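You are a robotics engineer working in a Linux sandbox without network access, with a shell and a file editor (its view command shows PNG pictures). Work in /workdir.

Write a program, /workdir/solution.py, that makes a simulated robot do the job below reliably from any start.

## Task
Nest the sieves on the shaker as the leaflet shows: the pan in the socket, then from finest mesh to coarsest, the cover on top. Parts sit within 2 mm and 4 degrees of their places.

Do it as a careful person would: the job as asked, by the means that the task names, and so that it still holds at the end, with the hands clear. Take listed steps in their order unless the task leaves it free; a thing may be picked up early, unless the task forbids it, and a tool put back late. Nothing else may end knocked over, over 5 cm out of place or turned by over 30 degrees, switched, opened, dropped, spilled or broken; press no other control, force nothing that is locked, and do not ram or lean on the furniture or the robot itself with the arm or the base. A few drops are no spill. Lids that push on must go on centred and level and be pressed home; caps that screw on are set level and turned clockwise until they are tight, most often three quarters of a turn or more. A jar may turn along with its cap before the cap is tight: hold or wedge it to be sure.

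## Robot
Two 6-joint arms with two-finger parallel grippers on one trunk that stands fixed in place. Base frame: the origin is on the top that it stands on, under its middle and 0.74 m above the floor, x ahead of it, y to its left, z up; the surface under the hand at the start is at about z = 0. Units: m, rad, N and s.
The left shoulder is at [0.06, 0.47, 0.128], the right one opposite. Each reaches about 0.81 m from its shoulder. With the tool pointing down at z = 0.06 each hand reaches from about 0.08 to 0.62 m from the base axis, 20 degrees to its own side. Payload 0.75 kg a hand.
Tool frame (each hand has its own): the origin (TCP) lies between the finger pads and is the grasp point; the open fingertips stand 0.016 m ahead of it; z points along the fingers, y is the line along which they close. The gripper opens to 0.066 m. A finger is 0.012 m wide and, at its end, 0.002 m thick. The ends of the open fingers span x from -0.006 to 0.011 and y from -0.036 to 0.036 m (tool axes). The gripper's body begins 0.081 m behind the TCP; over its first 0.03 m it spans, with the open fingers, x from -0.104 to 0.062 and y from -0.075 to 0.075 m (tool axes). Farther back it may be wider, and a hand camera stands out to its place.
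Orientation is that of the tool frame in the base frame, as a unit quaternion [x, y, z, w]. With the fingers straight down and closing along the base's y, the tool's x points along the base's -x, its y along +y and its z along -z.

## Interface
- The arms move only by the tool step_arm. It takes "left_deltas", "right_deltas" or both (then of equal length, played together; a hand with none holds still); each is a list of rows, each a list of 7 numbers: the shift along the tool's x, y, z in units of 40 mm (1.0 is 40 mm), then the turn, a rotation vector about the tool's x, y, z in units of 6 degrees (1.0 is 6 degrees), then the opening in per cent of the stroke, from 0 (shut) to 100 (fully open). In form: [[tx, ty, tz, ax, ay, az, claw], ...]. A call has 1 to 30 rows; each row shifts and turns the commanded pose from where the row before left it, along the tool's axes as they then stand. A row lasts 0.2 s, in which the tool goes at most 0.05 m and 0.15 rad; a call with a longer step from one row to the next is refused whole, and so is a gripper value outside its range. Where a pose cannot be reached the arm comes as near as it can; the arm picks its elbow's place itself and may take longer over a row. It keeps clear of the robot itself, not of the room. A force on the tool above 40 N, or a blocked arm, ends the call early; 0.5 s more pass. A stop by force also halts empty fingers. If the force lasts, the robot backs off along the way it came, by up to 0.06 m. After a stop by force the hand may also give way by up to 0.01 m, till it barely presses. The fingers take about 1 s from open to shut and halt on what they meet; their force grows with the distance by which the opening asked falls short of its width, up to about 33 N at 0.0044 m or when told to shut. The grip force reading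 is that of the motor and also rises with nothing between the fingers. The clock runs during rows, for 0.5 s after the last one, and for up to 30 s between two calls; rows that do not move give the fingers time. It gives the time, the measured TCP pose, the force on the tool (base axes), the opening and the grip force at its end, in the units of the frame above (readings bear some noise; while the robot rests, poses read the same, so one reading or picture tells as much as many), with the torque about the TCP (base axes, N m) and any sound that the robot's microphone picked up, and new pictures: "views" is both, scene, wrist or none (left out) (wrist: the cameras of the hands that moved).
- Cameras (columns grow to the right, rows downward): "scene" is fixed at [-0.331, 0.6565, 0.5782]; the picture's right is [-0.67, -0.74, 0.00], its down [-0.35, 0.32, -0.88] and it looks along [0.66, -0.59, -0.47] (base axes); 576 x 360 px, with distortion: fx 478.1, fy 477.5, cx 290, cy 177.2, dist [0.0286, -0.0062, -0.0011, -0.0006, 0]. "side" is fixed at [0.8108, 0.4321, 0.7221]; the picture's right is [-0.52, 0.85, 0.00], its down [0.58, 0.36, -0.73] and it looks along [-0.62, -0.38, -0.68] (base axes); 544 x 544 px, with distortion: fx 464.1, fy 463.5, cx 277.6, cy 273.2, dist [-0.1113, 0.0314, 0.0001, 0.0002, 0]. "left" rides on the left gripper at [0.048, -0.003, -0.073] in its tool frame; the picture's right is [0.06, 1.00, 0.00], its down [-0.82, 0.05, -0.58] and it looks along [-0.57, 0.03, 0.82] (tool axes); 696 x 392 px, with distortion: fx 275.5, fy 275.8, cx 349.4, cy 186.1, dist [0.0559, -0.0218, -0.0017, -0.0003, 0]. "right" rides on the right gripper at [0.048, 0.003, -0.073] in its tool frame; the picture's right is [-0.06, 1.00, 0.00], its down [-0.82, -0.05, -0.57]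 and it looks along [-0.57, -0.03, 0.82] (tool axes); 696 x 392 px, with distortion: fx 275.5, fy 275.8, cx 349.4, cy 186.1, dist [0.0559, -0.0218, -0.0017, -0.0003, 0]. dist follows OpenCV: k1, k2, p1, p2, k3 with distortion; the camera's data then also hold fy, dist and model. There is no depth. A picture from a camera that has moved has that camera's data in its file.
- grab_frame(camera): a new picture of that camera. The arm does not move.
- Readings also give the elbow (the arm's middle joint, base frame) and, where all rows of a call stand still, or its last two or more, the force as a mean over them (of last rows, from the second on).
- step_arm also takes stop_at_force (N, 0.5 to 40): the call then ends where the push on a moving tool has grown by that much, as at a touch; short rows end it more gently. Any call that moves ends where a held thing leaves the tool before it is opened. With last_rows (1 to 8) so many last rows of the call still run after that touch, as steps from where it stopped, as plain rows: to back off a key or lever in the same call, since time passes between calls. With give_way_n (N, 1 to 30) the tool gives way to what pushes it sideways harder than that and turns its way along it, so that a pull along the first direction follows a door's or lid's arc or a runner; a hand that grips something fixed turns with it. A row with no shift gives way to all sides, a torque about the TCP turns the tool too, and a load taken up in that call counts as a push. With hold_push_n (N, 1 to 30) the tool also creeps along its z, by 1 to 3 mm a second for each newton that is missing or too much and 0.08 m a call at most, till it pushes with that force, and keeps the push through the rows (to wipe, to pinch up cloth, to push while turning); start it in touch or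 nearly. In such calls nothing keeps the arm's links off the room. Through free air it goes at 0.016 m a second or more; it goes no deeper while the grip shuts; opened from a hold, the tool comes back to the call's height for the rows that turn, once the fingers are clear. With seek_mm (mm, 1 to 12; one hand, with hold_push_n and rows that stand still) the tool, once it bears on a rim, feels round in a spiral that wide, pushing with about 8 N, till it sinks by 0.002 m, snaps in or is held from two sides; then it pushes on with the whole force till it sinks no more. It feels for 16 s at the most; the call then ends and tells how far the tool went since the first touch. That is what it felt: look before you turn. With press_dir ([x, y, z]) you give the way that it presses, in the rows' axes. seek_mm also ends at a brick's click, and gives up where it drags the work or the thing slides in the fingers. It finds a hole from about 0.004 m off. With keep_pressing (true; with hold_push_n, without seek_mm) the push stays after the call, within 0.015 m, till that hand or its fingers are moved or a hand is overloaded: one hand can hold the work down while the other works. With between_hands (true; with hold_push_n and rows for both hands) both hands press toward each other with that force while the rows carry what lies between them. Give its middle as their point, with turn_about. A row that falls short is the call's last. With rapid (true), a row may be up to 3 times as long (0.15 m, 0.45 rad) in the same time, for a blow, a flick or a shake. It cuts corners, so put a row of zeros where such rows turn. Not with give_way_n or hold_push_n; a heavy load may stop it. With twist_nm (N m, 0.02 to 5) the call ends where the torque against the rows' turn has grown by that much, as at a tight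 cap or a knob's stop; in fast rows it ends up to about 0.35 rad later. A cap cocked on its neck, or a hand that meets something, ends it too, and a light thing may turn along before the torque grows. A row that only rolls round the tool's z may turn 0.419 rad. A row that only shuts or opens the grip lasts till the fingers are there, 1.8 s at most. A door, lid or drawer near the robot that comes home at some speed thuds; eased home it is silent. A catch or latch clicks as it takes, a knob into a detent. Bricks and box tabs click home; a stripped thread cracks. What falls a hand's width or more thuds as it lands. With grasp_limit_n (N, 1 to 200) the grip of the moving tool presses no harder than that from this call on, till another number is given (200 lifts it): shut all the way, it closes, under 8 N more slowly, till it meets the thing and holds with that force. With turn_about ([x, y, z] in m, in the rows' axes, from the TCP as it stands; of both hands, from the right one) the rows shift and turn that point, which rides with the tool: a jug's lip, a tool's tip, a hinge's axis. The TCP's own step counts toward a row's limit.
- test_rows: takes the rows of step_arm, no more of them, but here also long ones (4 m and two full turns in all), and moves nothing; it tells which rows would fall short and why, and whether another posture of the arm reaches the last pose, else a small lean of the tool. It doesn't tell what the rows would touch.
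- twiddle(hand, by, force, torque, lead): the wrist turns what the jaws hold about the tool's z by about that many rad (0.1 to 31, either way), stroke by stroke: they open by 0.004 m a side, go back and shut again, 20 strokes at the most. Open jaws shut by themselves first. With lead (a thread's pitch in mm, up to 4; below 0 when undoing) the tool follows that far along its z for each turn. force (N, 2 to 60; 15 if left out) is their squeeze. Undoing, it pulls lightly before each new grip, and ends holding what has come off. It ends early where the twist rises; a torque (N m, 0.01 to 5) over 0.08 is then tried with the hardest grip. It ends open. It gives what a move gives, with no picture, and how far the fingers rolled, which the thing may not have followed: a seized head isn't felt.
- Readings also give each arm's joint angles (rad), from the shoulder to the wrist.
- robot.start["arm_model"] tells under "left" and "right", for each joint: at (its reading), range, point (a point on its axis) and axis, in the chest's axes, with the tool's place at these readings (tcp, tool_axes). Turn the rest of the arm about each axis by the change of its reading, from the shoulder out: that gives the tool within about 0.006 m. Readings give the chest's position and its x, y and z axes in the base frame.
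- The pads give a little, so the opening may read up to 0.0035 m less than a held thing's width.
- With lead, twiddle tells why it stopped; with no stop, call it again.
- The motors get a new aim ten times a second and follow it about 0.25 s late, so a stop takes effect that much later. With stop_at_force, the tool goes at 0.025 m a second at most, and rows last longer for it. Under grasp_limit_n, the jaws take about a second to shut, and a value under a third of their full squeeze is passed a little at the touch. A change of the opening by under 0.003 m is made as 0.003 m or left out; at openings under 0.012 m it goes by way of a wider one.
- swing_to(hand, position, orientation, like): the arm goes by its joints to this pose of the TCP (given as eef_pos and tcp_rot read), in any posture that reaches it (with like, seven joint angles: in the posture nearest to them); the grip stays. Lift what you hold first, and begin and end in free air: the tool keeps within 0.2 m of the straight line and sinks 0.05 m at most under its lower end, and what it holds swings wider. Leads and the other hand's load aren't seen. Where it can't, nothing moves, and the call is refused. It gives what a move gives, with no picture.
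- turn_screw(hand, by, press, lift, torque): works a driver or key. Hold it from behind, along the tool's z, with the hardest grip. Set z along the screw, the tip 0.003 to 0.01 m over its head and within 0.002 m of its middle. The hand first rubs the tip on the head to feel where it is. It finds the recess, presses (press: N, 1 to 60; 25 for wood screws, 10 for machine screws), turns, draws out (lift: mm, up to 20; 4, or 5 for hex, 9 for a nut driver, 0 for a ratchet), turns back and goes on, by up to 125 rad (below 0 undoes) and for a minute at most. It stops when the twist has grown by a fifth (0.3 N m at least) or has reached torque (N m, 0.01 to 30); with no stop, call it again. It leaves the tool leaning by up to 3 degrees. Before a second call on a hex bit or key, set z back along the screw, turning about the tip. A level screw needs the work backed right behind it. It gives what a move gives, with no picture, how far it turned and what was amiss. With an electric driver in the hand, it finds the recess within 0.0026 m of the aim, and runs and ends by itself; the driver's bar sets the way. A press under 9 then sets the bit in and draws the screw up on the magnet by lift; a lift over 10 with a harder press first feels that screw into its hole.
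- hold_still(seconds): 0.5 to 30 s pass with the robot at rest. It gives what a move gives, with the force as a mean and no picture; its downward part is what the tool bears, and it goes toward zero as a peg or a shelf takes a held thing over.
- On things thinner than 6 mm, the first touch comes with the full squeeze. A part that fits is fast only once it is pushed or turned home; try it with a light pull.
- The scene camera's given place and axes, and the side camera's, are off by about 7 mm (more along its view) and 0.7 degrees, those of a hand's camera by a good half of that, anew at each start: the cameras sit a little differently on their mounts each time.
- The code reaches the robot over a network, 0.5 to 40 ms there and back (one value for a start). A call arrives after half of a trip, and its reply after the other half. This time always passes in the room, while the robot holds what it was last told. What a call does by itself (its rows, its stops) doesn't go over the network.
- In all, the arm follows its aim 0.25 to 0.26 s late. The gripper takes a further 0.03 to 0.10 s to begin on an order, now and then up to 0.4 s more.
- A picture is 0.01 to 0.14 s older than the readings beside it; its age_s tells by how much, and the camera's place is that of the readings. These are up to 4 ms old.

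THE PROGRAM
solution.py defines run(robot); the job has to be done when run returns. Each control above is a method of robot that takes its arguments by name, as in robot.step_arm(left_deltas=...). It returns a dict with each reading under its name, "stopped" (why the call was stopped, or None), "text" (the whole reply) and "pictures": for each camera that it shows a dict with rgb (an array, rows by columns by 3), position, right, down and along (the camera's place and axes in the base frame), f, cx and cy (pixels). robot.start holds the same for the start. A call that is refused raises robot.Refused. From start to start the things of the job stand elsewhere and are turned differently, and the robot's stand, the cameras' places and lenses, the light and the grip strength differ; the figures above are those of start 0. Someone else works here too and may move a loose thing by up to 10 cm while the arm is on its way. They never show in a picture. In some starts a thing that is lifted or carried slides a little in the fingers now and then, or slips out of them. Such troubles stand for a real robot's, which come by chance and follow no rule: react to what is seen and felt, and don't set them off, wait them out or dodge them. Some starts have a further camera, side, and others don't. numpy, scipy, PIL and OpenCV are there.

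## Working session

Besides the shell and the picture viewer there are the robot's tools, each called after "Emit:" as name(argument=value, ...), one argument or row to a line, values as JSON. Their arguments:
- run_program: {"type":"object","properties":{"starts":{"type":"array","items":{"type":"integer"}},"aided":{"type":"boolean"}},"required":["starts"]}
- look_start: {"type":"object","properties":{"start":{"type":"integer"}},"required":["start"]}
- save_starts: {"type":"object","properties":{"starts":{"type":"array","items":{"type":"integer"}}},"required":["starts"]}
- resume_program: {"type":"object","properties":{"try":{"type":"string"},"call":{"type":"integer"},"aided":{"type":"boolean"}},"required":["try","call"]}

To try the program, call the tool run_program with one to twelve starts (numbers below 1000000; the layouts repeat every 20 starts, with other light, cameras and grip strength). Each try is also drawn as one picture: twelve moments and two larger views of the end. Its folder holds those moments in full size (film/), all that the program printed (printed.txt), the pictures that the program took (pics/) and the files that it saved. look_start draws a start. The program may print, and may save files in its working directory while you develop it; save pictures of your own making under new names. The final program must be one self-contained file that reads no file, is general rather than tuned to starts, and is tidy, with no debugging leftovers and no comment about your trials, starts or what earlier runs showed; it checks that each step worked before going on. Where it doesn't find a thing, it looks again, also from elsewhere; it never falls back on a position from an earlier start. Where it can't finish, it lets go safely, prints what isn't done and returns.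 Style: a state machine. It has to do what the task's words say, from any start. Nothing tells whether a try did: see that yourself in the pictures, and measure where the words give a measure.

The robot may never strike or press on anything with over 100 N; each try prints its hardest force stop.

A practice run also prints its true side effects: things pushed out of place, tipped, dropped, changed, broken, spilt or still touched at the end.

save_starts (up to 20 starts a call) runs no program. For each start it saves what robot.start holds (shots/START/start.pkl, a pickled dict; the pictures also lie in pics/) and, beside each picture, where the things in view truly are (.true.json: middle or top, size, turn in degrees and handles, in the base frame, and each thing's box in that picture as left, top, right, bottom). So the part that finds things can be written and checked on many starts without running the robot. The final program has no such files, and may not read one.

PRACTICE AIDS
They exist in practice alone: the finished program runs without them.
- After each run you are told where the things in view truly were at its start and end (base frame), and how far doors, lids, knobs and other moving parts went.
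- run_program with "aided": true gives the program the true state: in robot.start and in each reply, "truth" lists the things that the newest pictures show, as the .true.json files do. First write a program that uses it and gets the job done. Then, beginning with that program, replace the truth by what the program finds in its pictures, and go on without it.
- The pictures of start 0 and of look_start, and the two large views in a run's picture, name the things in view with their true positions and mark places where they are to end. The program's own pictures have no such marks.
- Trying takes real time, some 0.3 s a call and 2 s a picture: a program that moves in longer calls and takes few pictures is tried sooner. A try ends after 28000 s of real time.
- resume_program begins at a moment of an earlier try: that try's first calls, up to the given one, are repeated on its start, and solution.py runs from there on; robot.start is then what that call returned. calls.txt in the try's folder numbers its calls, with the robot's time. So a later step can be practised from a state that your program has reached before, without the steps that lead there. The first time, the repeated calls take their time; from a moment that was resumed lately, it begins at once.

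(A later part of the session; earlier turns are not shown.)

```bash
cd /workdir; cat src/p3_find.py src/p4_arm.py
```

```text
# ---------------------------------------------------------------- finding things

WORK_AREA = (-0.02, 0.60), (-0.60, 0.52)

# Each sieve's hue: the angle of (log red/green, log blue/green), in degrees.
HUES = {"purple": 75, "blue": 114, "green": -142, "yellow": -80, "orange": -29, "red": 1}


def table_grid(cell, height):
    xs, ys = (np.arange(low, high, cell) for low, high in WORK_AREA)
    return np.stack(np.broadcast_arrays(xs[None], ys[:, None], height), -1)


def round_spots(view, height, radii, count):
    """The places at a height where the picture shows most of a ring between two radii (mm)."""
    cell = 1.5 * MM
    grid = table_grid(cell, height)
    pixels = view.project(grid)
    shown = view.shows(grid, pixels) & (norm(grid - view.eye) < 0.55)
    edges = edge_field(sample(cv2.GaussianBlur(view.image, (0, 0), 0.6), pixels), 1.0) * shown[..., None]
    span = np.arange(-radii[1] - 3, radii[1] + 3.1, cell / MM)
    dx, dy = np.meshgrid(span - span.mean(), span - span.mean())
    reach = np.maximum(np.hypot(dx, dy), 1)
    band = np.clip(np.minimum(reach - radii[0], radii[1] - reach) / 3 + 0.5, 0, 1)
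    band /= band.sum() * reach ** 2
    score = sum(cv2.filter2D(edges[..., i], -1, kernel)
                for i, kernel in enumerate((band * (dx * dx - dy * dy), band * 2 * dx * dy)))
    peaks = (score == cv2.dilate(score, np.ones((19, 19)))) & (score > 0.1)
    return grid[peaks][np.argsort(-score[peaks])[:count]]


def tints(view, pose):
    """The median colours of a part's rim, of its inner wall and of the floor inside it."""
    frame, eye = local_frames(pose.top, pose.axis, view.eye)
    angle = np.linspace(0, 2 * np.pi, 40, endpoint=False)
    ring = np.stack([np.cos(angle), np.sin(angle), 0 * angle], -1)
    colours = []
    for circles in (((27.8, 0),), ((26, -5), (26, -10), (26, -15), (29.5, -3), (29.5, -20)),
                    ((10, -21.5), (15, -21.5), (19, -21.5))):
        local = np.vstack([radius * ring + height * UP for radius, height in circles])
        points = pose.top + MM * local @ frame
        pixels = view.project(points)
        use = view.shows(points, pixels) & ~hidden(SIEVE.solids, local, eye)
        colours.append(np.median(sample(view.image, pixels)[use], 0) if use.sum() > 3 else np.full(3, np.nan))
    return colours


def identify(view, pose):
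    """Which sieve, or the pan, a fitted ring is; its floor is grey and gives the white balance."""
    rim, wall, floor = (colour + 1 for colour in tints(view, pose))
    if np.isnan(rim + wall + floor).any() or np.ptp(np.log(floor)) > 0.2:
        return None
    red, green, blue = np.log(wall / floor)
    if np.hypot(red - green, blue - green) > 0.18:
        hue = np.arctan2(blue - green, red - green) / DEG
        gaps = {name: abs((hue - known + 180) % 360 - 180) for name, known in HUES.items()}
        name = min(gaps, key=gaps.get)
        return name if gaps[name] < 25 else None
    if wall.mean() < 0.5 * floor.mean() and rim.mean() < 0.85 * floor.mean():
        return "black"
    return "pan" if rim.mean() > 1.03 * floor.mean() else None


def is_cover(view, pose):
    """Whether a fitted disc is light grey with a darker knob."""
    frame, _ = local_frames(pose.top, pose.axis, view.eye)
    spots = np.array([[0, 20, 0], [0, -20, 0], [20, 0, 0], [14, 14, 0], [14, -14, 0], [0, 0, 17]])
    colours = sample(view.image, view.project(pose.top + MM * spots @ frame)) + 1
    disc = np.median(colours[:5], 0)
    return np.ptp(np.log(disc)) < 0.2 and colours[5].mean() < 0.95 * disc.mean()


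def looks_real(view, name, fit):
    """Whether a fit may start a new sighting: clear, steeply from above (unlike a print) and of the right colours."""
    ray = unit(view.eye - fit.pose.top)
    steep = ray[2] > np.cos(50 * DEG) and ray @ fit.pose.axis > np.cos(53 * DEG) and fit.pose.axis[2] > np.cos(35 * DEG)
    if not steep or fit.shown < 0.55 or fit.match < {"cover": 0.68, "pan": 0.6, "black": 0.56}.get(name, 0.52):
        return False
    return is_cover(view, fit.pose) if name == "cover" else identify(view, fit.pose) == name


def bears_out(view, name, fit):
    """Whether a fit confirms a thing at the place where it is expected."""
    if norm(fit.error) > 3.3:
        return False
    if name == "socket":
        return fit.worth > 0.37
    colour = identify(view, fit.pose)
    return fit.worth > (0.38 if name == "pan" else 0.5) and (colour == name or colour not in HUES)


def find_parts(view, wanted, heights):
    """The best fit for each wanted part in view whose top is near one of the heights."""
    found = {}
    for spot in np.vstack([round_spots(view, height, (21, 33), 12) for height in heights]):
        guess = Guess(Pose(spot, UP), 8 * MM, 12 * MM, 13 * DEG)
        fit = locate(view, SIEVE, guess, 1)
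        name = identify(view, fit.pose)
        fits = {}
        if name in wanted and name != "pan" and fit.match > 0.45:
            fits[name] = max(fit, locate(view, SIEVE, replace(guess, pose=fit.pose)), key=lambda fit: fit.match)
        if name not in HUES and fit.match > 0.3:
            if "pan" in wanted:
                fits["pan"] = locate(view, PAN, guess)
            if "cover" in wanted:
                fits["cover"] = locate(view, COVER, replace(guess, pose=guess.pose.raised(-0.018), tilt=8 * DEG))
        real = [name for name, fit in fits.items()
                if abs(fit.pose.top[2] - spot[2]) < 0.03 and looks_real(view, name, fit)]
        if real:
            name = max(real, key=lambda name: fits[name].worth)
            found[name] = max(fits[name], found.get(name, fits[name]), key=lambda fit: fit.worth)
    return found


def has_colour(colours, name):
    """Which colours could be those of a part's outside, in any light."""
    red, green, blue = np.moveaxis(np.log(colours + 1), -1, 0)
    strength = np.hypot(red - green, blue - green)
    if name not in HUES:
        return strength < 0.2
    return (strength > 0.3) & (np.cos(np.arctan2(blue - green, red - green) - HUES[name] * DEG) > np.cos(32 * DEG))


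def locate_fallen(view, name, shape, guess):
    """Fits a fallen part near a guess, either way round; None if the view does not bear it out."""
    kept, other = (locate(view, shape, replace(guess, pose=pose))
                   for pose in (guess.pose, Pose(guess.pose.raised(-0.031).top, -guess.pose.axis)))
    fit = other if other.match > kept.match + 0.03 else kept
    frame, eye = local_frames(fit.pose.top, fit.pose.axis, view.eye)
    local = np.array([(radius * np.cos(a), radius * np.sin(a), height) for a in np.linspace(-1.2, 1.2, 15)
                      for radius, height in ((29, -3), (29, -21), (27.7, -24), (24.2, -31))])
    local = local[~hidden(shape.solids, local, eye)]
    if fit.match < 0.52 or fit.shown < 0.55 or not fit.pose.fallen or len(local) < 8:
        return None
    colour = np.median(sample(view.image, view.project(fit.pose.top + MM * local @ frame)), 0)
    return fit if has_colour(colour, name) else None


def find_fallen(view, name, shape, posts):
    """The best fit for a part that lies on its side or upside down on the table, away from all posts; or None."""
    def free(points):
        return points[(norm(points[:, None, :2] - posts[:, :2]) > posts[:, 2] + 0.008).all(1)]

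    poses = [Pose(spot - 0.031 * UP, -UP) for spot in free(round_spots(view, 0.036, (21, 33), 12))[:3]]
    grid = table_grid(6 * MM, 0.034).reshape(-1, 3)
    pixels = view.project(grid)
    likely = sample(cv2.blur(has_colour(view.image, name).astype(np.float32), (21, 21)), pixels) > 0.2
    grid = free(grid[likely & view.shows(grid, pixels) & (unit(view.eye - grid)[:, 2] > np.cos(45 * DEG))])
    axes = [np.array([np.cos(angle), np.sin(angle), 0]) for angle in np.arange(0, 360, 15) * DEG]
    if len(grid):
        scores = np.array([view.rough_score(shape, grid + 0.0155 * axis, 0 * grid + axis, 1.6) for axis in axes])
        for _ in range(5):
            way, spot = np.unravel_index(scores.argmax(), scores.shape)
            poses.append(Pose(grid[spot] + 0.0155 * axes[way], axes[way]))
            scores[:, norm(grid - grid[spot]) < 0.015] = -1
    fits = [locate_fallen(view, name, shape, Guess(pose, 6 * MM, 6 * MM, 8 * DEG)) for pose in poses]
    return max((fit for fit in fits if fit and fit.match > 0.58 and fit.shown > 0.8),
               key=lambda fit: fit.worth, default=None)


def find_socket(view):
    guesses = [Guess(Pose(spot, UP), 8 * MM, 10 * MM, 3 * DEG) for spot in round_spots(view, 0.082, (28, 38), 4)]
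    fits = [locate(view, SOCKET, guess) for guess in guesses]
    return max((fit for fit in fits if fit.match > 0.42 and fit.shown > 0.6), key=lambda fit: fit.worth, default=None)


def side_offsets(view, socket, stack):
    """For each shape and height in the nest: the direction across a side view, and its offset that way."""
    foot = refine(view, FOOT, Guess(Pose(socket, UP), 4 * MM, 4 * MM, 1.5 * DEG), np.zeros(5), (4, 3, 2, 1.4, 0.9))
    foot = refine(view, FOOT, Guess(foot.pose, 2 * MM, MM, 2 * DEG), np.zeros(5), (1.4, 0.9, 0.6, 0.6))
    rows = []
    for shape, height in stack:
        place = foot.pose.raised(height)
        part = refine(view, shape, Guess(place, 2 * MM, MM, 0.01 * DEG), np.zeros(5), (3, 2, 1.4, 0.9, 0.6, 0.6))
        across = unit(np.cross(place.axis, place.top - view.eye))
        rows.append(np.r_[across[:2], (part.pose.top - place.top) @ across] * (min(foot.match, part.match) > 0.4))
    return rows

# ---------------------------------------------------------------- the arms

class Chain:
    """An arm's kinematics: waist, shoulder, elbow and a three-joint wrist."""

    def __init__(self, start, name):
        model, real = start["arm_model"][name], [0, 1, 3, 4, 5, 6]
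        chest, chest_axes = np.array(start["chest position"]), np.array(start["chest axes"])
        self.points = np.array(model["point"])[real] @ chest_axes + chest
        self.axes = unit(np.array(model["axis"])[real] @ chest_axes)
        self.tcp = np.array(model["tcp"]) @ chest_axes + chest
        self.tool = Rotation.from_matrix((np.array(model["tool_axes"]) @ chest_axes).T).as_matrix()
        self.limits = np.array(model["range"])[real].T
        self.tcp, self.tool, self.points, self.axes = self.links(-np.array(model["at"])[real])
        self.shoulder = self.points[1]
        self.signs = np.sign(self.axes.sum(1))
        upper, lower = self.points[2] - self.shoulder, self.points[4] - self.points[2]
        self.lengths = norm(upper), norm(lower)
        self.crooks = np.arctan2(upper[0], upper[2]), np.arctan2(lower[0], lower[2])
        self.wrist = self.tool.T @ (self.points[4] - self.tcp)

    def links(self, joints):
        """The tool's place and axes, and each joint's point and axis."""
        rotation, shift, points, axes = np.eye(3), np.zeros(3), [], []
        for angle, point, axis in zip(joints, self.points, self.axes):
            points.append(rotation @ point + shift)
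            axes.append(rotation @ axis)
            rotation = rotation @ turn(axis * angle)
            shift = points[-1] - rotation @ point
        return rotation @ self.tcp + shift, rotation @ self.tool, np.array(points), np.array(axes)

    def pose(self, joints):
        return self.links(joints)[:2]

    def solve(self, origin, axes):
        """The joints for a tool pose, elbow up; out of reach, the arm is stretched toward it."""
        x, y, z = origin + axes @ self.wrist - self.shoulder
        a, b = self.lengths
        bend = np.arccos(np.clip((x * x + y * y + z * z - a * a - b * b) / (2 * a * b), -1, 1))
        waist = np.arctan2(y, x)
        lift = np.arctan2(np.hypot(x, y), z) - np.arctan2(b * np.sin(bend), a + b * np.cos(bend)) - self.crooks[0]
        elbow = bend + self.crooks[0] - self.crooks[1]
        rest = (turn(UP * waist) @ turn([0, lift + elbow, 0])).T @ axes @ self.tool.T
        return self.signs * [waist, lift, elbow, np.arctan2(rest[1, 2], rest[0, 2]),
                             np.arccos(np.clip(rest[2, 2], -1, 1)), np.arctan2(rest[2, 1], -rest[2, 0])]

    def within_reach(self, origin, axes):
        """A tool pose, drawn in toward the shoulder if the arm would have to be stretched for it."""
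        x, y, z = origin + axes @ self.wrist - self.shoulder
        a, b = self.lengths
        farthest = np.sqrt(max(a * a + b * b + 2 * a * b * np.cos(0.35) - z * z, 0))
        return origin - unit(np.array([x, y, 0])) * max(np.hypot(x, y) - farthest, 0), axes

    def bend(self, joints):
        """How far (rad) the elbow is from straight."""
        return abs(joints[2]) - self.crooks[0] + self.crooks[1]

    def ease(self, joints):
        """How far (rad) a posture is from joint limits, a stretched arm and a straight wrist."""
        x, y, _ = self.links(joints)[2][4] - self.shoulder
        return min((joints - self.limits[0]).min(), (self.limits[1] - joints).min(), self.bend(joints) - 0.4,
                   abs(joints[4]) - 0.15, 2.0 - abs(joints[3]), 1.9 - abs(joints[0]), 5 * (np.hypot(x, y) - 0.09))

    def heading(self, point):
        return np.arctan2(point[1] - self.shoulder[1], point[0] - self.shoulder[0])


class Interrupted(Exception):
    """A move ended early."""


class Arm:
    """One arm. Its poses are in the true base frame, as far as the joints' offsets are known."""

    def __init__(self, robot, name):
        self.robot, self.name, self.chain = robot, name, Chain(robot.start, name)
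        self.side = 1 if name == "left" else -1
        self.offsets = np.zeros(6)
        self.claw = 100.0
        self.note(robot.start)
        self.aim = self.chain.pose(self.read)
        camera = View(robot.start["pictures"][name])
        self.mount = self.aim[1].T @ (camera.eye - self.aim[0]), camera.axes @ self.aim[1]
        self.shift = np.zeros(3)

    def note(self, reply):
        self.read = self.chain.solve(np.array(reply[self.name + "_eef_pos"]),
                                     Rotation.from_quat(reply[self.name + "_tcp_rot"]).as_matrix())
        self.opening = reply[self.name + "_opening"]
        self.angles = reply[self.name + "_joint angles"]

    @property
    def joints(self):
        return self.read + self.offsets

    @property
    def pose(self):
        return self.chain.pose(self.joints)

    def shoot(self):
        """A picture of the hand's camera, and the joints as they read for it."""
        picture = self.robot.grab_frame(camera=self.name)["pictures"][self.name]
        axes = np.array([picture[k] for k in ("right", "down", "along")]).T @ self.mount[1]
        self.read = self.chain.solve(picture["position"] - axes @ self.mount[0], axes)
        return picture, self.read, self.opening

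    def view(self, shot=None):
        picture, read, opening = shot or self.shoot()
        origin, axes = self.chain.pose(read + self.offsets)
        view = View(picture)
        view.eye, view.axes = origin + axes @ (self.mount[0] + self.shift), self.mount[1] @ axes.T
        view.arm, view.read, view.tool = self, read, (origin, axes)
        view.mask_fingers(origin, axes, opening)
        return view

    def play(self, aims):
        """Sends the commanded pose through a list of poses, as the motors reckon them."""
        rows = []
        for origin, axes in (self.chain.within_reach(*aim) for aim in aims):
            start, start_axes = self.aim
            spin = rotvec(start_axes.T @ axes)
            count = int(max(norm(origin - start) / 0.045, norm(spin) / 0.13)) + 1
            for i in range(count):
                shift = (start_axes @ turn(spin * i / count)).T @ (origin - start) / count
                rows.append([*(shift / 0.04).tolist(), *(spin / count / (6 * DEG)).tolist(), self.claw])
            self.aim = origin, axes
        for first in range(0, len(rows), 30):
            reply = self.robot.step_arm(**{self.name + "_deltas": rows[first:first + 30]})
            self.note(reply)
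            if reply["stopped"] or "out of reach" in reply["text"]:
                self.aim = self.chain.pose(self.read)
                raise Interrupted(reply["stopped"] or "the pose is out of reach")

    def resume(self):
        """After a stop, gives the motors a command that is known again."""
        origin, axes = self.aim
        try:
            self.note(self.robot.swing_to(hand=self.name, position=origin.tolist(), like=self.angles,
                                          orientation=Rotation.from_matrix(axes).as_quat().tolist()))
        except self.robot.Refused:
            self.aim = self.chain.pose(self.read)

    def travel(self, postures):
        """Goes through postures, each leg straight in the joints, eased at its ends."""
        aims, here = [], self.chain.solve(*self.aim)
        for posture in postures:
            leg = posture - self.offsets - here
            length = norm(self.chain.pose(here + leg)[0] - self.chain.pose(here)[0])
            share = np.linspace(0, 1, int(max(length / 0.025, norm(leg) / 0.1)) + 3)[1:]
            aims += [self.chain.pose(here + leg * s) for s in 0.5 * share + 0.25 * (1 - np.cos(np.pi * share))]
            here = here + leg
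        self.play(aims)

    def nudge(self, shift, spin=np.zeros(3), start=None):
        """Shifts the command, and turns it about the tool point."""
        count = int(max(norm(shift) / 0.008, norm(spin) / 0.03)) + 1
        origin, axes = start or self.aim
        self.play([(origin + shift * s, turn(spin * s) @ axes)
                   for s in np.linspace(0, 1, count + 1)[start is None:]])

    def turn_joints(self, change):
        self.play([self.chain.pose(self.chain.solve(*self.aim) + change)])

    def rise_to(self, height):
        """Goes straight up until the tool point is at least about that high."""
        for _ in range(3):
            short = height - self.pose[0][2]
            if short > 3 * MM:
                # The shoulder's slack is taken up first, or the elbow would lead and push the tool aside.
                joints = self.chain.solve(*self.aim)
                joints[1] = min(joints[1], self.read[1] - 0.01)
                self.nudge(UP * min(short + 4 * MM, 0.1), start=self.chain.pose(joints))

    def set_claw(self, opening):
        self.claw = float(100 * opening / FULL_OPENING)
        self.play([self.aim] * 2)


class Descent:
    """Brings a tool down along an axis, steering by the readings.

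    The shoulder and the elbow have much slack. It is taken up at the outset, and then they never turn back.
    """

    HEAVY = np.array([False, True, True, False, False, False])

    def __init__(self, arm, goal, axes, axis):
        """Moves across onto the line that leads to the goal, and takes up the slack."""
        self.arm, self.axes, self.axis = arm, axes, axis
        for _ in range(2):
            aside, spin = self.offset(goal)[0], rotvec(axes @ arm.pose[1].T)
            if norm(aside) > 4 * MM or norm(spin) > 0.8 * DEG:
                arm.nudge(aside, spin)
        start, way = arm.read, arm.chain.solve(arm.pose[0] - 0.01 * axis, arm.pose[1]) - arm.joints
        self.senses = np.where(self.HEAVY & (way < 0), -1, 1)
        for _ in range(20):
            stuck = self.HEAVY & (self.senses * (arm.read - start) < 0.0022)
            if not stuck.any():
                break
            arm.turn_joints(0.005 * self.senses * stuck)

    def offset(self, goal):
        """The way to a goal: across the axis, and down along it."""
        way = goal - self.arm.pose[0]
        return way - (way @ self.axis) * self.axis, -way @ self.axis

    def step(self, shift):
        """Shifts the tool point, letting the tool lean a little where that spares a joint from turning back."""
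        origin, axes, points, hinges = self.arm.chain.links(self.arm.joints)
        effects = np.vstack([np.cross(hinges, origin - points).T / MM, hinges.T / (5 * DEG)])
        wanted = np.r_[shift / MM, 0.2 * rotvec(self.axes @ axes.T) / (5 * DEG)]
        amounts = lsq_linear(effects * self.senses, wanted, (np.where(self.HEAVY, 0, -np.inf), np.inf), "bvls").x
        self.arm.turn_joints(self.senses * amounts)

    def to(self, goal, slack, pace, give=0.015):
        """Goes down to a goal; False if the command has gone down by `give` and the tool has not followed."""
        pressed = 0.0
        for count in range(30):
            aside, drop = self.offset(goal)
            allowed = slack * (1 + 0.08 * count)
            if drop < 0.7 * MM and norm(aside) < allowed:
                return True
            centred = norm(aside) < 1.5 * allowed + 0.25 * drop
            down = np.clip(0.6 * drop, 1.2 * MM, pace) if centred and drop >= 0.7 * MM else 0.0
            self.step(0.9 * aside - down * self.axis)
            if down:
                pressed = pressed + down if drop - self.offset(goal)[1] < 0.25 * down else 0.0
            if pressed > give:
                break
        return False


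# ---------------------------------------------------------------- what has been seen

@dataclass
class Sighting:
    name: str
    arm: Arm
    read: np.ndarray    # the joints as they read
    seen: Pose          # in the tool frame
    track: int          # the same for as long as the thing has not moved
    upright: bool

    @property
    def pose(self):
        return self.seen.out_of(*self.arm.chain.pose(self.read + self.arm.offsets))


class World:
    """Where things were last seen. Things seen twice, or standing level, calibrate the arms."""

    OFFSET_DOUBT = np.array([1.0, 0.7, 0.8, 2.0, 2.0, 3.0]) * DEG

    def __init__(self, arms):
        self.arms, self.sightings, self.latest, self.places = arms, [], {}, {}
        self.traces = {}    # where to begin looking for what has gone

    def where(self, name):
        """A thing's pose as last seen."""
        return self.latest[name].pose

    def place(self, name):
        """A thing's top by all its sightings together."""
        return self.places.get(self.latest[name].track, self.where(name).top)

    def spots(self):
        """Where the parts stood when they were first seen."""
        return list({s.name: s.pose.top for s in self.sightings[::-1]}.values())

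    def forget(self, name):
        if name in self.latest:
            self.traces[name] = self.latest.pop(name).pose.top

    def record(self, name, view, pose, same_within):
        last = self.latest.get(name)
        unmoved = last is not None and norm(last.pose.top - pose.top) < same_within
        self.latest[name] = Sighting(name, view.arm, view.read, pose.into(*view.tool),
                                     last.track if unmoved else len(self.sightings), pose.axis[2] > np.cos(8 * DEG))
        self.sightings.append(self.latest[name])

    def calibrate(self):
        """Robust least squares for the joints' offsets, with each track's place as an unknown."""
        tracks = sorted({s.track for s in self.sightings})
        size = 12 + 3 * len(tracks)
        rows, sides = [], []
        for s in self.sightings:
            origin, axes, points, hinges = s.arm.chain.links(s.read + s.arm.offsets)
            pose, ray = s.seen.out_of(origin, axes), axes @ (s.seen.top - s.arm.mount[0])
            column, place, distance = 6 * self.arms.index(s.arm), 12 + 3 * tracks.index(s.track), norm(ray)
            row = np.zeros((5, size))
            row[:3, column:column + 6] = np.cross(hinges, pose.top - points).T
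            row[:3, place:place + 3] = -np.eye(3)
            row[3:, column:column + 6] = np.cross(hinges, pose.axis).T[:2]
            depth, weight = np.outer(ray, ray) / distance ** 2, np.zeros((5, 5))
            weight[:3, :3] = (np.eye(3) - depth) / (MM + 0.002 * distance) + depth / (MM + 0.04 * distance ** 2)
            weight[3:, 3:] = np.eye(2) * s.upright / ((0.6 + 3 * distance) * DEG)
            rows.append(weight @ row)
            sides.append(weight @ (row[:, column:column + 6] @ s.arm.offsets - np.r_[pose.top, pose.axis[:2]]))
        if not rows:
            return
        rows, sides = np.array(rows), np.array(sides)
        prior = np.diag(np.r_[np.tile(self.OFFSET_DOUBT, 2) ** -2.0, np.full(size - 12, 1e-3)])
        trust = np.ones_like(sides)
        for _ in range(8):
            weighted = (rows * trust[..., None]).reshape(-1, size)
            solution = np.linalg.solve(weighted.T @ rows.reshape(-1, size) + prior, weighted.T @ sides.ravel())
            misfit = rows @ solution - sides
            trust = np.repeat(1 / (1 + np.stack([norm(misfit[:, :3]), norm(misfit[:, 3:])], 1) ** 2 / 4), (3, 2), 1)
        for i, arm in enumerate(self.arms):
            arm.offsets = solution[6 * i:6 * i + 6]
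        self.places = dict(zip(tracks, solution[12:].reshape(-1, 3)))
```

```bash
cd /workdir; cat src/p5_plan.py
```

```text
# ---------------------------------------------------------------- planning

@dataclass(frozen=True)
class Kind:
    """How a kind of part is held and seated (m)."""
    shape: Shape
    fallen: Shape
    width: float    # between the fingers
    crest: float    # its highest point, over its upper face
    tips: float     # the fingertips in the grip, over its upper face
    rise: float     # its upper face when seated, over that of what it sits in
    dip: float      # how far it then reaches into that
    slack: float    # how well the arm has to centre it once it is in; the socket guides the pan
    hull: tuple     # solids, as in a shape, that hide what lies behind it


PAN_KIND = Kind(PAN, FALLEN_PAN, 58 * MM, 0.0, -15.5 * MM, 19 * MM, 12 * MM, 3 * MM, ((0, 30, -32, 1),))
SIEVE_KIND = Kind(SIEVE, FALLEN_SIEVE, 58 * MM, 0.0, -19 * MM, 24 * MM, 7 * MM, 0.45 * MM, ((0, 30, -25, 1), (0, 27, -32, 0)))
COVER_KIND = Kind(COVER, None, 18 * MM, 17 * MM, 4.5 * MM, 3 * MM, 7 * MM, 0.45 * MM, ((0, 30, -4, 1), (0, 27, -11, 0)))

PLAY = 0.5 * MM     # of each part in the one below it

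# From the bottom up: the pan, the 63, 90, 125, 180, 250, 355 and 500 micron sieves, the cover.
NEST = ("pan", "purple", "blue", "green", "yellow", "orange", "red", "black", "cover")
KINDS = {name: {"pan": PAN_KIND, "cover": COVER_KIND}.get(name, SIEVE_KIND) for name in NEST}

# In the tool frame: the middle of the pads, the fingertips' lower corner, points on the outside of the open hand.
PAD, TIP = MM * np.array([(3, 0, 6), (9, 0, 16)])
HAND = MM * np.array(
    [(x, side * y, z) for side in (-1, 1)
     for xs, y, z in (((-3, 10), 36, 16), ((-5, 13), 39, 3), ((-7, 16), 43, -12), ((-10, 21), 48, -30),
                      ((-14, 28), 65, -55), ((-25, 10, 45), 75, -81), ((-25, 45), 75, -111), ((-104, -60, 62), 25, -81),
                      ((-104, 62), 25, -111), ((55,), 15, -65), ((-40, 40), 35, -150), ((-40, 40), 35, -200))
     for x in xs])


LEANS = np.arange(-25, 56, 5) * DEG     # that the hand can take just over the table
LINK_RADIUS = 0.06  # of the forearm and the wrist, with an allowance for their sag


def gaps(points, posts):
    """The distance from each point to the table or the nearest upright cylinder (x, y, radius, top)."""
    aside = norm(points[:, None, :2] - posts[:, :2]) - posts[:, 2]
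    above = points[:, None, 2] - posts[:, 3]
    outside = np.hypot(np.maximum(aside, 0), np.maximum(above, 0))
    return np.minimum((outside + np.minimum(np.maximum(aside, above), 0)).min(1), points[:, 2] + 0.006)


def clearance(arm, joints, posts, load=np.zeros((0, 3))):
    """How near the hand, its load and the arm from the elbow on come to anything."""
    origin, axes, points, _ = arm.chain.links(joints)
    links = np.vstack([np.linspace(points[2], points[4], 12), np.linspace(points[4], origin - 0.13 * axes[:, 2], 4)])
    return min(gaps(origin + np.vstack([HAND, load]) @ axes.T, posts).min(), gaps(links, posts).min() - LINK_RADIUS)


def grip_for(kind, lean):
    """Where a part belongs in the tool frame when the tool leans so far from the part's axis."""
    axis = np.array([-np.sin(lean), 0, -np.cos(lean)])
    return Pose(PAD + ((TIP - PAD) @ axis - kind.tips) * axis, axis)


def tool_for(grip, goal, heading, lean=None):
    """The tool pose that puts a part, held with this grip, at a goal; about upright unless a lean is given."""
    axes = pointing(heading, np.arctan2(-grip.axis[0], -grip.axis[2]) if lean is None else lean)
    axes = turn(swing(axes @ grip.axis, goal.axis)) @ axes
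    return goal.top - axes @ grip.top, axes


def rims(pose):
    """Points round the upper and the lower edge of a part."""
    frame, _ = local_frames(pose.top, pose.axis, pose.top + UP)
    ring = [(29 * np.cos(a), 29 * np.sin(a), h) for a in np.arange(8) * np.pi / 4 for h in (0, -31)]
    return pose.top + MM * np.array(ring) @ frame


def hover_for(origin, axes, axis):
    """The pose before a grasp from which the camera sees the whole part."""
    return origin + 0.028 * axis - 0.025 * axes[:, 2], axes


@dataclass(frozen=True)
class Grasp:
    arm: Arm
    heading: float
    lean: float
    grip: Pose

    def tool(self, pose):
        return tool_for(self.grip, pose, self.heading, self.lean)

    def cost(self, pose, posts, tried):
        """How awkward it is to take a part this way; endless if the arm cannot."""
        chain, (origin, axes) = self.arm.chain, self.tool(pose)
        postures = [chain.solve(*tool) for tool in ((origin, axes), hover_for(origin, axes, pose.approach))]
        ease = min(chain.ease(joints) for joints in postures)
        if ease < 0:
            return np.inf
        room = min(clearance(self.arm, joints, posts) for joints in postures)
        again = sum(np.exp(-(norm(rotvec(axes.T @ old.tool(pose)[1])) / (25 * DEG)) ** 2)
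                    for old in tried if old.arm is self.arm)
        return lack(ease, 0.3, 0.15) + lack(room, 0.018, 0.006) + 30 * max(-axes[0, 2] - 0.1, 0) ** 2 + 2 * again


def lack(value, wanted, scale):
    return (max(wanted - value, 0) / scale) ** 2


def grasps_to_nest(arm, kind, pose, seat):
    """The grasps with which an arm could bring an upright part to its seat, each with a charge."""
    chain = arm.chain
    for lean in np.arange(15, 51, 5) * DEG:
        grip = grip_for(kind, lean)
        over_seat = chain.solve(*tool_for(grip, seat.raised(0.035), chain.heading(seat.top)))
        if chain.ease(over_seat) < 0:
            continue
        # A stretched arm sags and overshoots; leaning the tool lets the elbow bend.
        strain = lack(chain.ease(over_seat), 0.3, 0.15) + lack(chain.bend(over_seat), 1, 0.2)
        for swerve in np.arange(-120, 121, 10) * DEG:
            yield (((lean - 25 * DEG) / (20 * DEG)) ** 2 + (swerve / (60 * DEG)) ** 2 + strain,
                   Grasp(arm, chain.heading(pose.top) + swerve, lean, grip))


def grasps_to_turn(arm, pose):
    """The grasps across a fallen part that let a change of the tool's lean turn it toward upright."""
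    spread = 180 if norm(pose.axis[:2]) > 0.3 else 20
    for heading in np.arctan2(pose.axis[1], pose.axis[0]) + np.arange(0, 360, spread) * DEG:
        for lean in LEANS:
            axis = unit(pointing(heading, lean).T @ pose.axis * [1, 0, 1])
            tilt = np.arccos(pose.axis[2])
            gain = tilt - min(np.arccos((pointing(0, last) @ axis)[2]) for last in LEANS)
            yield lack(gain, min(tilt - 15 * DEG, 80 * DEG), 8 * DEG), Grasp(arm, heading, lean, Pose(PAD + 0.016 * axis, axis))


def plan_grasp(arms, kind, pose, seat, posts, tried):
    """The best way for either arm to take a part, or None."""
    options = []
    for arm in arms:
        past_nest = arm.side * (pose.top - seat.top)[1] < -0.06
        for charge, grasp in grasps_to_turn(arm, pose) if pose.fallen else grasps_to_nest(arm, kind, pose, seat):
            options.append((charge + 15 * past_nest + grasp.cost(pose, posts, tried), grasp))
    cost, grasp = min(options, key=lambda option: option[0], default=(np.inf, None))
    return grasp if cost < np.inf else None


def plan_stand(arm, held, spots, posts):
    """The tool pose that sets a held part on the freest of some spots of the table, as upright as may be."""
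    chain, options = arm.chain, []
    tilts = {lean: np.arccos((pointing(0, lean) @ held.axis)[2]) for lean in LEANS}
    for spot in spots:
        free = (norm(spot[:2] - posts[:, :2]) - posts[:, 2]).min()
        for lean in sorted(tilts, key=tilts.get)[:3]:
            for swerve in np.arange(-90, 91, 30) * DEG:
                axes = pointing(chain.heading(spot) + swerve, lean)
                load = rims(held) @ axes.T
                origin = np.r_[spot[:2] - load.mean(0)[:2], -load[:, 2].min()]
                joints = chain.solve(origin + 0.005 * UP, axes)
                options.append((lack(free, 0.06, 0.008) + lack(clearance(arm, joints, posts), 0.018, 0.006)
                                + lack(chain.ease(joints), 0.3, 0.08) + tilts[lean] / (6 * DEG)
                                + (swerve / (60 * DEG)) ** 2 + norm(origin - arm.pose[0]) / 0.1, origin, axes))
    return min(options, key=lambda option: option[0])[1:]


def plan_look(arm, point, distance, posts):
    """A posture whose camera looks down on a point, as steeply as the arm can."""
    chain, options = arm.chain, []
    for lean in np.arange(-10, 46, 5) * DEG:
        for swerve in np.arange(-90, 91, 30) * DEG:
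            axes = pointing(chain.heading(point) + swerve, lean)
            joints = chain.solve(point - axes @ (arm.mount[0] + distance * unit(np.array([-0.38, 0, 1]))), axes)
            ease = chain.ease(joints)
            if ease > 0:
                room = clearance(arm, joints, posts)
                options.append((lean + 0.5 * abs(swerve) + 2 * max(0.2 - ease, 0) + 100 * max(0.03 - room, 0), joints))
    return min(options, key=lambda option: option[0])[1] if options else None


def plan_side_look(arm, socket, posts):
    """A posture whose camera sees the nest from the side, about at right angles to the other hand's view."""
    options = []
    for heading in -arm.side * np.arange(45, 81, 5) * DEG:
        joints = arm.chain.solve(socket + turn(UP * heading) @ [-0.13, 0, 0.15], pointing(heading, 30 * DEG))
        room, ease = clearance(arm, joints, posts), arm.chain.ease(joints)
        options.append((abs(heading) + 2 * max(0.2 - ease, 0) + 100 * max(0.035 - room, 0), joints))
    return min(options, key=lambda option: option[0])[1]


def plan_shift(offsets):
    """How to shift the top one of parts with these offsets from the axis, so that the nest stands straightest.

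    A part drags the one below it along as soon as its play is used up.
    """
    steps = np.arange(-2, 2.1, 0.2) * MM
    chain = [np.array([(x, y, 0) for x in steps for y in steps])]
    for offset in offsets[-2::-1]:
        gap = offset - chain[-1]
        chain.append(chain[-1] + unit(gap) * np.minimum(norm(gap), PLAY)[:, None])
    return chain[0][(norm(np.array(chain)) ** 4).sum(0).argmin()] - offsets[-1]


def plan_route(arm, goal, posts, load):
    """Postures that lead to a goal, by way of higher or nearer ones where things are in the way."""
    chain = arm.chain

    def detours(joints):
        origin, axes = chain.pose(joints)
        inward = unit((chain.shoulder - origin) * [1, 1, 0])
        vias = [chain.solve(origin + up * UP + back * inward, axes)
                for up, back in ((0.05, 0), (0.12, 0), (0.03, 0.08), (0.1, 0.12), (0.22, 0.05))]
        return [[]] + [[via] for via in vias if chain.ease(via) > -0.05]

    legs = {}

    def cost(route):
        for a, b in zip(route, route[1:]):
            if (id(a), id(b)) not in legs:
                length = norm(chain.pose(a)[0] - chain.pose(b)[0]) + 0.1 * norm(a - b)
                steps = np.linspace(a, b, int(length / 0.02) + 3)[1:-1]
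                rooms = np.array([clearance(arm, joints, posts, load) for joints in steps])
                legs[id(a), id(b)] = 0.05 + length + 300 * (np.maximum(0.035 - rooms, 0) ** 2).sum()
        return sum(legs[id(a), id(b)] for a, b in zip(route, route[1:]))

    here = arm.joints
    if cost([here, goal]) < 0.07 + norm(chain.pose(here)[0] - chain.pose(goal)[0]) + 0.1 * norm(here - goal):
        return [goal]
    firsts, lasts = detours(here), detours(goal)
    return min(([here] + first + last + [goal] for first in firsts for last in lasts), key=cost)[1:]
```

```bash
cd /workdir; cat src/p6_job.py
```

```text
# ---------------------------------------------------------------- the job

class Job:
    """A state machine: each state is a method that returns the next one."""

    TRIES = 14      # for each part
    MISHAPS = (0, 0), (0, 8), (0, 16), (20, 0), (-20, 0), (40, 0), (-40, 0)     # swing (degrees) and slide (mm)

    def __init__(self, robot):
        self.robot = robot
        self.arms = [Arm(robot, "left"), Arm(robot, "right")]
        self.world = World(self.arms)
        self.level = 0          # how many parts are nested
        self.spent = Counter()  # tries, by level
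        self.arm = None         # the arm that is at work
        self.grasp = None
        self.tried = []         # grasps that did not take the next part
        self.astray = []        # how far each nested part sits off the socket's axis
        self.shifts = Counter() # corrections of that, by level
        self.held = None        # the held part's pose in the tool frame
        self.source = None      # where it was taken from
        self.target = None      # where it is to sit
        self.descent = None

    def run(self):
        state = self.survey
        while state:
            try:
                state = state()
            except Interrupted as reason:
                print("A move ended early:", reason)
                state = self.recover

    # ---- what the states share

    @property
    def name(self):
        return NEST[self.level]

    @property
    def kind(self):
        return KINDS[self.name]

    @property
    def base(self):
        """The name of what the next part goes into."""
        return NEST[self.level - 1] if self.level else "socket"

    def may_try(self, extra=0):
        """Counts a try at the next part; False when there have been too many."""
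        self.spent[self.level] += 1
        return self.spent[self.level] <= self.TRIES + extra

    def seat(self):
        return Pose(self.world.where(self.base).top + self.kind.rise * UP, UP)

    def posts(self, without=None):
        """What the hands must keep clear of, as upright cylinders."""
        posts = [(0, 0, 0.05, 1.0)] + [(*arm.chain.shoulder[:2], 0.1, 0.1) for arm in self.arms]
        for name in self.world.latest:
            x, y, z = self.world.where(name).top
            if name == "socket":
                posts += [(x, y, 0.104, z - 0.018), (x, y, 0.056, z - 0.011), (x, y, 0.037, z)]
            elif name != without:
                pose = self.world.where(name)
                posts.append((x, y, 0.03 + 0.012 * norm(pose.axis[:2]), rims(pose)[:, 2].max() + KINDS[name].crest))
        return np.array(posts)

    def fenced(self, posts):
        """With a wall past the farthest place where a part has stood: the leaflet may be there."""
        return np.vstack([posts, (5.12 + max(spot[0] for spot in self.world.spots()), 0, 5, 0.3)])

    def move(self, goal):
        load = rims(self.held) if self.held else np.zeros((0, 3))
        self.arm.travel(plan_route(self.arm, goal, self.posts(), load))

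    def park(self):
        side = self.arm.side
        self.move(self.arm.chain.solve(np.array([0.25, 0.38 * side, 0.25]), pointing(-20 * DEG * side, 0)))

    def move_to_see(self, point, distance):
        joints = plan_look(self.arm, point, distance, self.posts())
        if joints is not None:
            self.move(joints)

    def take_over(self, arm):
        if self.arm not in (None, arm):
            self.park()
        self.arm = arm

    def scan(self, view, heights=(0.036,)):
        """Notes the loose parts that a view shows, and the socket if it is still missing."""
        socket = find_socket(view) if "socket" not in self.world.latest else None
        if socket:
            self.world.record("socket", view, socket.pose, 0.035)
        found = {name: fit for name, fit in find_parts(view, NEST[self.level:], heights).items()
                 if name not in self.world.latest or norm(fit.pose.top - self.world.where(name).top) < 0.15}
        for name, fit in found.items():
            self.world.record(name, view, fit.pose, 0.03)
        return found

    def measure(self, view, name, guess, shown=0.45):
        """Fits a thing near a guess and notes it; None if the view does not bear it out."""
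        if guess.pose.fallen and name in KINDS and KINDS[name].fallen:
            fit = locate_fallen(view, name, KINDS[name].fallen, guess)
        else:
            fit = locate(view, KINDS[name].shape if name in KINDS else SOCKET, guess)
            fit = fit if fit.shown >= shown and bears_out(view, name, fit) else None
        if fit:
            self.world.record(name, view, fit.pose, 0.02)
        return fit and fit.pose

    def gripping(self):
        return self.arm.claw == 0 and self.arm.opening > self.kind.width - 0.008

    def measure_held(self, view, doubt):
        """Finds the held part anew, also if it has slid or swung between the pads; False if it is not there."""
        if not self.gripping():
            return False
        fits = []
        for error, angle, slide in [(doubt, 0, 0)] + [(4 * MM, *mishap) for mishap in self.MISHAPS]:
            spin = turn([0, angle * DEG, 0])
            pose = self.held.raised(-slide * MM).out_of(PAD - spin @ PAD, spin).out_of(*view.tool)
            fits.append(locate(view, self.kind.shape, Guess(pose, error, error, error / 0.025)))
            if fits[-1].match > 0.62:
                break
        fit = max(fits, key=lambda fit: fit.match + 0.03 * (fit is fits[0]))
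        if fit.match < (0.38 if self.name == "pan" else 0.5):
            return False
        self.held = fit.pose.into(*view.tool)
        view.screens = [(self.kind.hull, fit.pose)]
        return True

    def plan(self):
        pose, posts = self.world.where(self.name), self.posts(self.name)
        return plan_grasp(self.arms, self.kind, pose, self.seat(), self.fenced(posts) if pose.fallen else posts, self.tried)

    def sits(self, pose):
        """Whether a pose is level and fully down in the seat."""
        error = pose.top - self.seat().top
        return abs(error[2]) < 3.5 * MM and norm(error[:2]) < 6 * MM and pose.axis[2] > np.cos(3.2 * DEG)

    def seated(self, view):
        """Looks for the part on the nest, and whether it sits there."""
        seat = self.seat()
        pose = (self.measure(view, self.name, Guess(seat, 3 * MM, 3 * MM, 3 * DEG))
                or self.measure(view, self.name, Guess(seat.raised(0.006), 9 * MM, 6 * MM, 12 * DEG)))
        return pose is not None and self.sits(pose)

    def steer_held(self, top, *how):
        """Lowers the held part until its skirt is where it would be with the upper face level at a point."""
        depth = self.kind.rise + self.kind.dip / 2
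        return self.descent.to(top - depth * UP - self.arm.pose[1] @ self.held.raised(-depth).top, *how)

    def let_go(self):
        """Opens the fingers a little, rises clear of the part and draws back to see all of it."""
        arm, self.held = self.arm, None
        arm.set_claw(min(self.kind.width + 0.014, FULL_OPENING))
        arm.rise_to(arm.pose[0][2] + self.kind.crest - self.kind.tips + 0.01)
        arm.claw = 100.0
        arm.nudge(0.005 * UP - 0.025 * arm.pose[1][:, 2])

    # ---- the states

    def survey(self):
        """Looks over both boards, and calibrates each camera by its own fingers."""
        views = []
        for arm, y in zip(self.arms, (0.2, -0.28)):
            self.arm, shots = arm, [(self.robot.start["pictures"][arm.name], arm.read, arm.opening)]
            for x, lean in ((0.2, -25), (0.32, -20)):
                self.move(arm.chain.solve(np.array([x, y, 0.27]), pointing(0, lean * DEG)))
                shots.append(arm.shoot())
            self.park()
            arm.shift = camera_shift([(picture, *arm.chain.pose(read)) for picture, read, _ in shots])
            views += [(arm, shot) for shot in shots[1:]]
        for arm, shot in views:
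            self.scan(arm.view(shot))
            self.world.calibrate()
        return self.view_socket

    def view_socket(self):
        """Each hand takes a close look at the socket, which ties the two arms together."""
        for arm in self.arms:
            if "socket" not in self.world.latest:
                return self.search
            self.take_over(arm)
            top = self.world.where("socket").top
            self.move_to_see(top, 0.17)
            view = arm.view()
            if not self.measure(view, "socket", Guess(Pose(top, UP), 9 * MM, 6 * MM, 2 * DEG)):
                self.world.forget("socket")
                self.scan(view)
            self.world.calibrate()
        return self.choose

    def search(self):
        """Looks from place after place for what is missing, also on top of other things."""
        if not self.may_try():
            return self.finish
        missing = "socket" if "socket" not in self.world.latest else self.name
        first = np.r_[self.world.traces.get(missing, (0.3, 0.0))[:2], 0.03]
        places = [np.array([x, y, 0.03]) for x in (0.15, 0.3, 0.45) for y in (-0.42, -0.25, -0.1, 0.1, 0.28)]
        for place in [first] + sorted(places, key=lambda place: norm(place - first)):
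            arm = self.arms[int(place[1] < 0)]
            joints = plan_look(arm, place, 0.3, self.posts())
            if joints is not None:
                self.take_over(arm)
                self.move(joints)
                view = arm.view()
                self.scan(view, (0.036, 0.068, 0.1))
                if missing not in self.world.latest and missing == self.name and self.kind.fallen:
                    fit = find_fallen(view, missing, self.kind.fallen, self.posts())
                    if fit:
                        self.world.record(missing, view, fit.pose, 0.0)
                if missing in self.world.latest:
                    return self.view_socket if missing == "socket" else self.choose
        return self.finish

    def choose(self):
        """Picks the arm for the next part and looks at the part from above."""
        if self.level == len(NEST) or not self.may_try():
            return self.finish
        if self.name not in self.world.latest or "socket" not in self.world.latest:
            return self.search
        self.grasp = self.plan()
        if not self.grasp:
            return self.finish
        self.take_over(self.grasp.arm)
        pose = self.world.where(self.name)
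        self.move_to_see(pose.top, 0.2)
        view = self.arm.view()
        if self.name not in self.scan(view) and not self.measure(view, self.name, Guess(pose, 6 * MM, 6 * MM, 6 * DEG)):
            self.world.forget(self.name)
            return self.search
        self.world.calibrate()
        self.grasp = self.plan()
        return self.reach if self.grasp and self.grasp.arm is self.arm else self.choose

    def reach(self):
        """Brings the open fingers round the part, looking again at each stage."""
        arm, grasp, pose = self.arm, self.grasp, self.world.where(self.name)
        self.tried.append(grasp)
        origin, axes = hover_for(*grasp.tool(pose), pose.approach)
        self.move(arm.chain.solve(origin, axes))
        arm.rise_to(origin[2] - 6 * MM)
        clear = self.kind.crest - self.kind.tips + 7 * MM
        for doubt, height, slack in ((5 * MM, clear, 1.5 * MM), (3 * MM, 0.0, MM)):
            pose, last = self.measure(arm.view(), self.name, Guess(pose, doubt, 1.6 * doubt, 6 * DEG)), pose
            if not pose or pose.axis @ last.axis < np.cos(30 * DEG):
                return self.withdraw
            origin, axes = grasp.tool(pose)
            if height:
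                self.descent = Descent(arm, origin, axes, pose.approach)
            if not self.descent.to(origin + height * pose.approach, slack, 10 * MM):
                return self.withdraw
        return self.grip

    def grip(self):
        """Shuts the fingers on the part."""
        arm, self.source = self.arm, self.world.where(self.name)
        self.held = self.source.into(*arm.pose)
        arm.set_claw(0.0)
        if abs(arm.opening - self.kind.width) > 0.005:
            return self.withdraw
        self.tried = []
        self.world.forget(self.name)
        if self.source.fallen:
            return self.stand_up
        return self.shift if len(self.astray) > self.level and self.sits(self.source) else self.lift

    def stand_up(self):
        """Turns a part that had fallen over toward upright, and sets it on a spot that is known to be free."""
        arm = self.arm
        arm.rise_to(0.1)
        spots = [(a + b) / 2 for a, b in combinations_with_replacement(self.world.spots(), 2) if norm(a - b) < 0.25]
        origin, axes = plan_stand(arm, self.held, spots, self.fenced(self.posts()))
        self.move(arm.chain.solve(origin + 0.055 * UP, axes))
        Descent(arm, origin, axes, UP).to(origin, 3 * MM, 6 * MM, 6 * MM)
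        self.world.traces[self.name] = self.held.out_of(*arm.pose).top
        self.let_go()
        return self.search

    def shift(self):
        """A part that sits in the nest is not lifted, only moved aside to straighten the nest."""
        self.shifts[self.level] += 1
        self.target = Pose(self.source.top + plan_shift(self.astray[:self.level + 1]), UP)
        return self.lower if self.measure_held(self.arm.view(), 2 * MM) else self.lost

    def lift(self):
        """Lifts the part and checks that it came along and is still held well."""
        arm = self.arm
        arm.rise_to(arm.pose[0][2] + 0.045)
        if not self.measure_held(arm.view(), 3 * MM):
            return self.lost
        slid = (TIP - self.held.top) @ self.held.axis - self.kind.tips
        return self.set_down if slid > 9 * MM and self.spent[self.level] < 8 else self.carry

    def carry(self):
        """Takes the part to the nest's side, from where the camera sees past it."""
        arm, seat = self.arm, self.seat()
        heading = arm.chain.heading(seat.top)
        goal = Pose(seat.top + turn(UP * heading) @ [-0.016, 0.068 * arm.side, self.kind.dip + 0.024], UP)
        origin, axes = tool_for(self.held, goal, arm.chain.heading(goal.top))
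        if arm.chain.ease(arm.chain.solve(origin, axes)) < -0.1:
            return self.set_down
        self.move(arm.chain.solve(origin, axes))
        arm.rise_to(origin[2] - 3 * MM)
        view = arm.view()
        if not self.measure_held(view, 2 * MM):
            return self.lost
        guess = Guess(Pose(self.world.where(self.base).top, UP), 4 * MM, 3 * MM, 1.5 * DEG)
        if not self.measure(view, self.base, guess, 0.25):
            return self.carry if self.may_try() and self.spent[self.level] % 2 else self.set_down
        self.world.calibrate()
        return self.align

    def align(self):
        """Centres the part just over its seat, by what shows of the rim below it."""
        arm, seat, held = self.arm, self.seat(), self.held
        origin, axes = tool_for(held, seat, arm.chain.heading(seat.top))
        arm.rise_to(origin[2] + self.kind.dip + 0.023)
        self.descent = Descent(arm, origin, axes, UP)
        self.steer_held(seat.top + (self.kind.dip + 0.009) * UP, 1.2 * MM, 6 * MM)
        view = arm.view()
        if not self.measure_held(view, MM):
            return self.lost
        if self.held.out_of(*arm.pose).axis[2] < np.cos(2.5 * DEG):
            return self.retry
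        below = Guess(Pose(self.world.where(self.base).top, UP), 1.5 * MM, 0.3 * MM, 0.3 * DEG)
        fit = locate(view, KINDS[self.base].shape if self.level else SOCKET, below)
        # Each part has play in the next; some of it is used to keep the nest over the socket's axis.
        upright = plan_shift(self.astray[:self.level]) if self.level else np.zeros(3)
        upright = unit(upright) * min(norm(upright), 0.8 * MM)
        self.target = Pose((fit.pose if fit.match > 0.4 else below.pose).top + upright + self.kind.rise * UP, UP)
        return self.lower

    def lower(self):
        """Lowers the part into its seat, without bearing on the nest."""
        top = self.target.top
        if self.steer_held(top + (self.kind.dip + 0.002) * UP, 0.8 * MM, 3 * MM):
            self.steer_held(top + 1.2 * MM * UP, self.kind.slack, 3 * MM, 6 * MM)
        if not self.measure_held(self.arm.view(), MM):
            return self.lost
        pose = self.held.out_of(*self.arm.pose)
        inside = pose.top[2] - top[2] < self.kind.dip - 2.5 * MM and pose.axis[2] > np.cos(4 * DEG)
        return self.release if inside else self.retry

    def retry(self):
        """Lifts a part that did not go in, for another try."""
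        self.arm.rise_to(self.arm.pose[0][2] + 0.03)
        return self.carry if self.may_try() else self.set_down

    def release(self):
        """Lets go and checks that the part sits level in its place."""
        self.let_go()
        return self.gauge if self.seated(self.arm.view()) else self.inspect

    def gauge(self):
        """Measures from two sides how far the parts sit off the socket's axis, and has them shifted if too far."""
        self.astray = [np.zeros(3)]
        if self.name == "pan":
            return self.accept
        heights = np.cumsum([KINDS[name].rise for name in NEST[:self.level + 1]])
        stack = [(KNOB if name == "cover" else BAND, height) for name, height in zip(NEST, heights)][1:]
        socket, sides = self.world.place("socket"), []
        for arm in sorted(self.arms, key=lambda arm: arm is not self.arm):
            self.take_over(arm)
            self.move(plan_side_look(arm, socket, self.posts()))
            sides.append(side_offsets(arm.view(), socket, stack))
        for pair in zip(*sides):
            rows = np.vstack([*pair, 0.1 * np.eye(2, 3)])
            self.astray.append(np.r_[np.linalg.lstsq(rows[:, :2], rows[:, 2], rcond=None)[0], 0])
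        crooked = norm(np.array(self.astray)).max() > 1.35 * MM
        may_shift = self.shifts[self.level] < 3 and self.spent[self.level] < self.TRIES - 3
        return self.choose if crooked and may_shift else self.accept

    def accept(self):
        self.level += 1
        self.world.calibrate()
        return self.choose

    def inspect(self):
        """Looks at the nest after a mishap: the part may sit on it, and those below may be gone."""
        self.move_to_see(self.seat().top, 0.17)
        view = self.arm.view()
        if self.seated(view):
            return self.gauge
        if self.name in self.world.latest and norm(self.world.where(self.name).top - self.seat().top) < 0.04:
            return self.choose
        for level in range(self.level, -1, -1):
            base = (("socket",) + NEST)[level]
            if self.measure(view, base, Guess(self.world.where(base), 5 * MM, 3 * MM, 2 * DEG)):
                for name in NEST[level:self.level]:
                    self.world.forget(name)
                self.level = level
                return self.choose
        if not self.level:
            self.world.forget("socket")
        return self.choose

    def withdraw(self):
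        """Opens the fingers and rises, to look for the part again."""
        self.held = None
        self.arm.set_claw(FULL_OPENING)
        self.arm.rise_to(self.arm.pose[0][2] + 0.04)
        return self.choose

    def lost(self):
        """The part is not in the fingers as it should be."""
        if self.gripping():
            return self.set_down
        print("The", self.name, "part has left the fingers.")
        self.world.traces[self.name] = place = self.held.out_of(*self.arm.pose).top
        self.withdraw()
        return self.inspect if norm((place - self.seat().top)[:2]) < 0.13 else self.search

    def set_down(self):
        """Puts the held part back where it was taken from."""
        arm = self.arm
        origin, axes = tool_for(self.held, self.source, self.grasp.heading)
        self.move(arm.chain.solve(origin + 0.045 * UP, axes))
        Descent(arm, origin, axes, UP).to(origin + MM * UP, 1.5 * MM, 6 * MM)
        self.let_go()
        self.measure(arm.view(), self.name, Guess(self.source, 5 * MM, 5 * MM, 8 * DEG))
        return self.inspect

    def recover(self):
        """Rises after a move that was stopped."""
        if not self.may_try(extra=6):
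            return self.abandon
        with suppress(Interrupted):
            if self.held and not self.gripping():
                self.arm.set_claw(FULL_OPENING)
            self.arm.rise_to(self.arm.pose[0][2] + 0.03)
        self.arm.resume()
        if self.held and self.gripping():
            return self.stand_up if self.source.fallen else self.retry
        if self.held:
            return self.lost
        if self.level == len(NEST):
            return self.finish
        return self.inspect if "socket" in self.world.latest else self.search

    def abandon(self):
        """When no move goes through any more: lowers what is held until it bears on something."""
        with suppress(Interrupted):
            if self.held:
                origin, axes = self.arm.pose
                Descent(self.arm, origin, axes, UP).to(origin * [1, 1, 0], 0.01, 0.012)
        with suppress(Interrupted):
            self.withdraw()
        return self.report

    def finish(self):
        self.park()
        return self.report

    def report(self):
        if self.level < len(NEST):
            print("Not nested:", ", ".join(NEST[self.level:]))


def run(robot):
    Job(robot).run()
```

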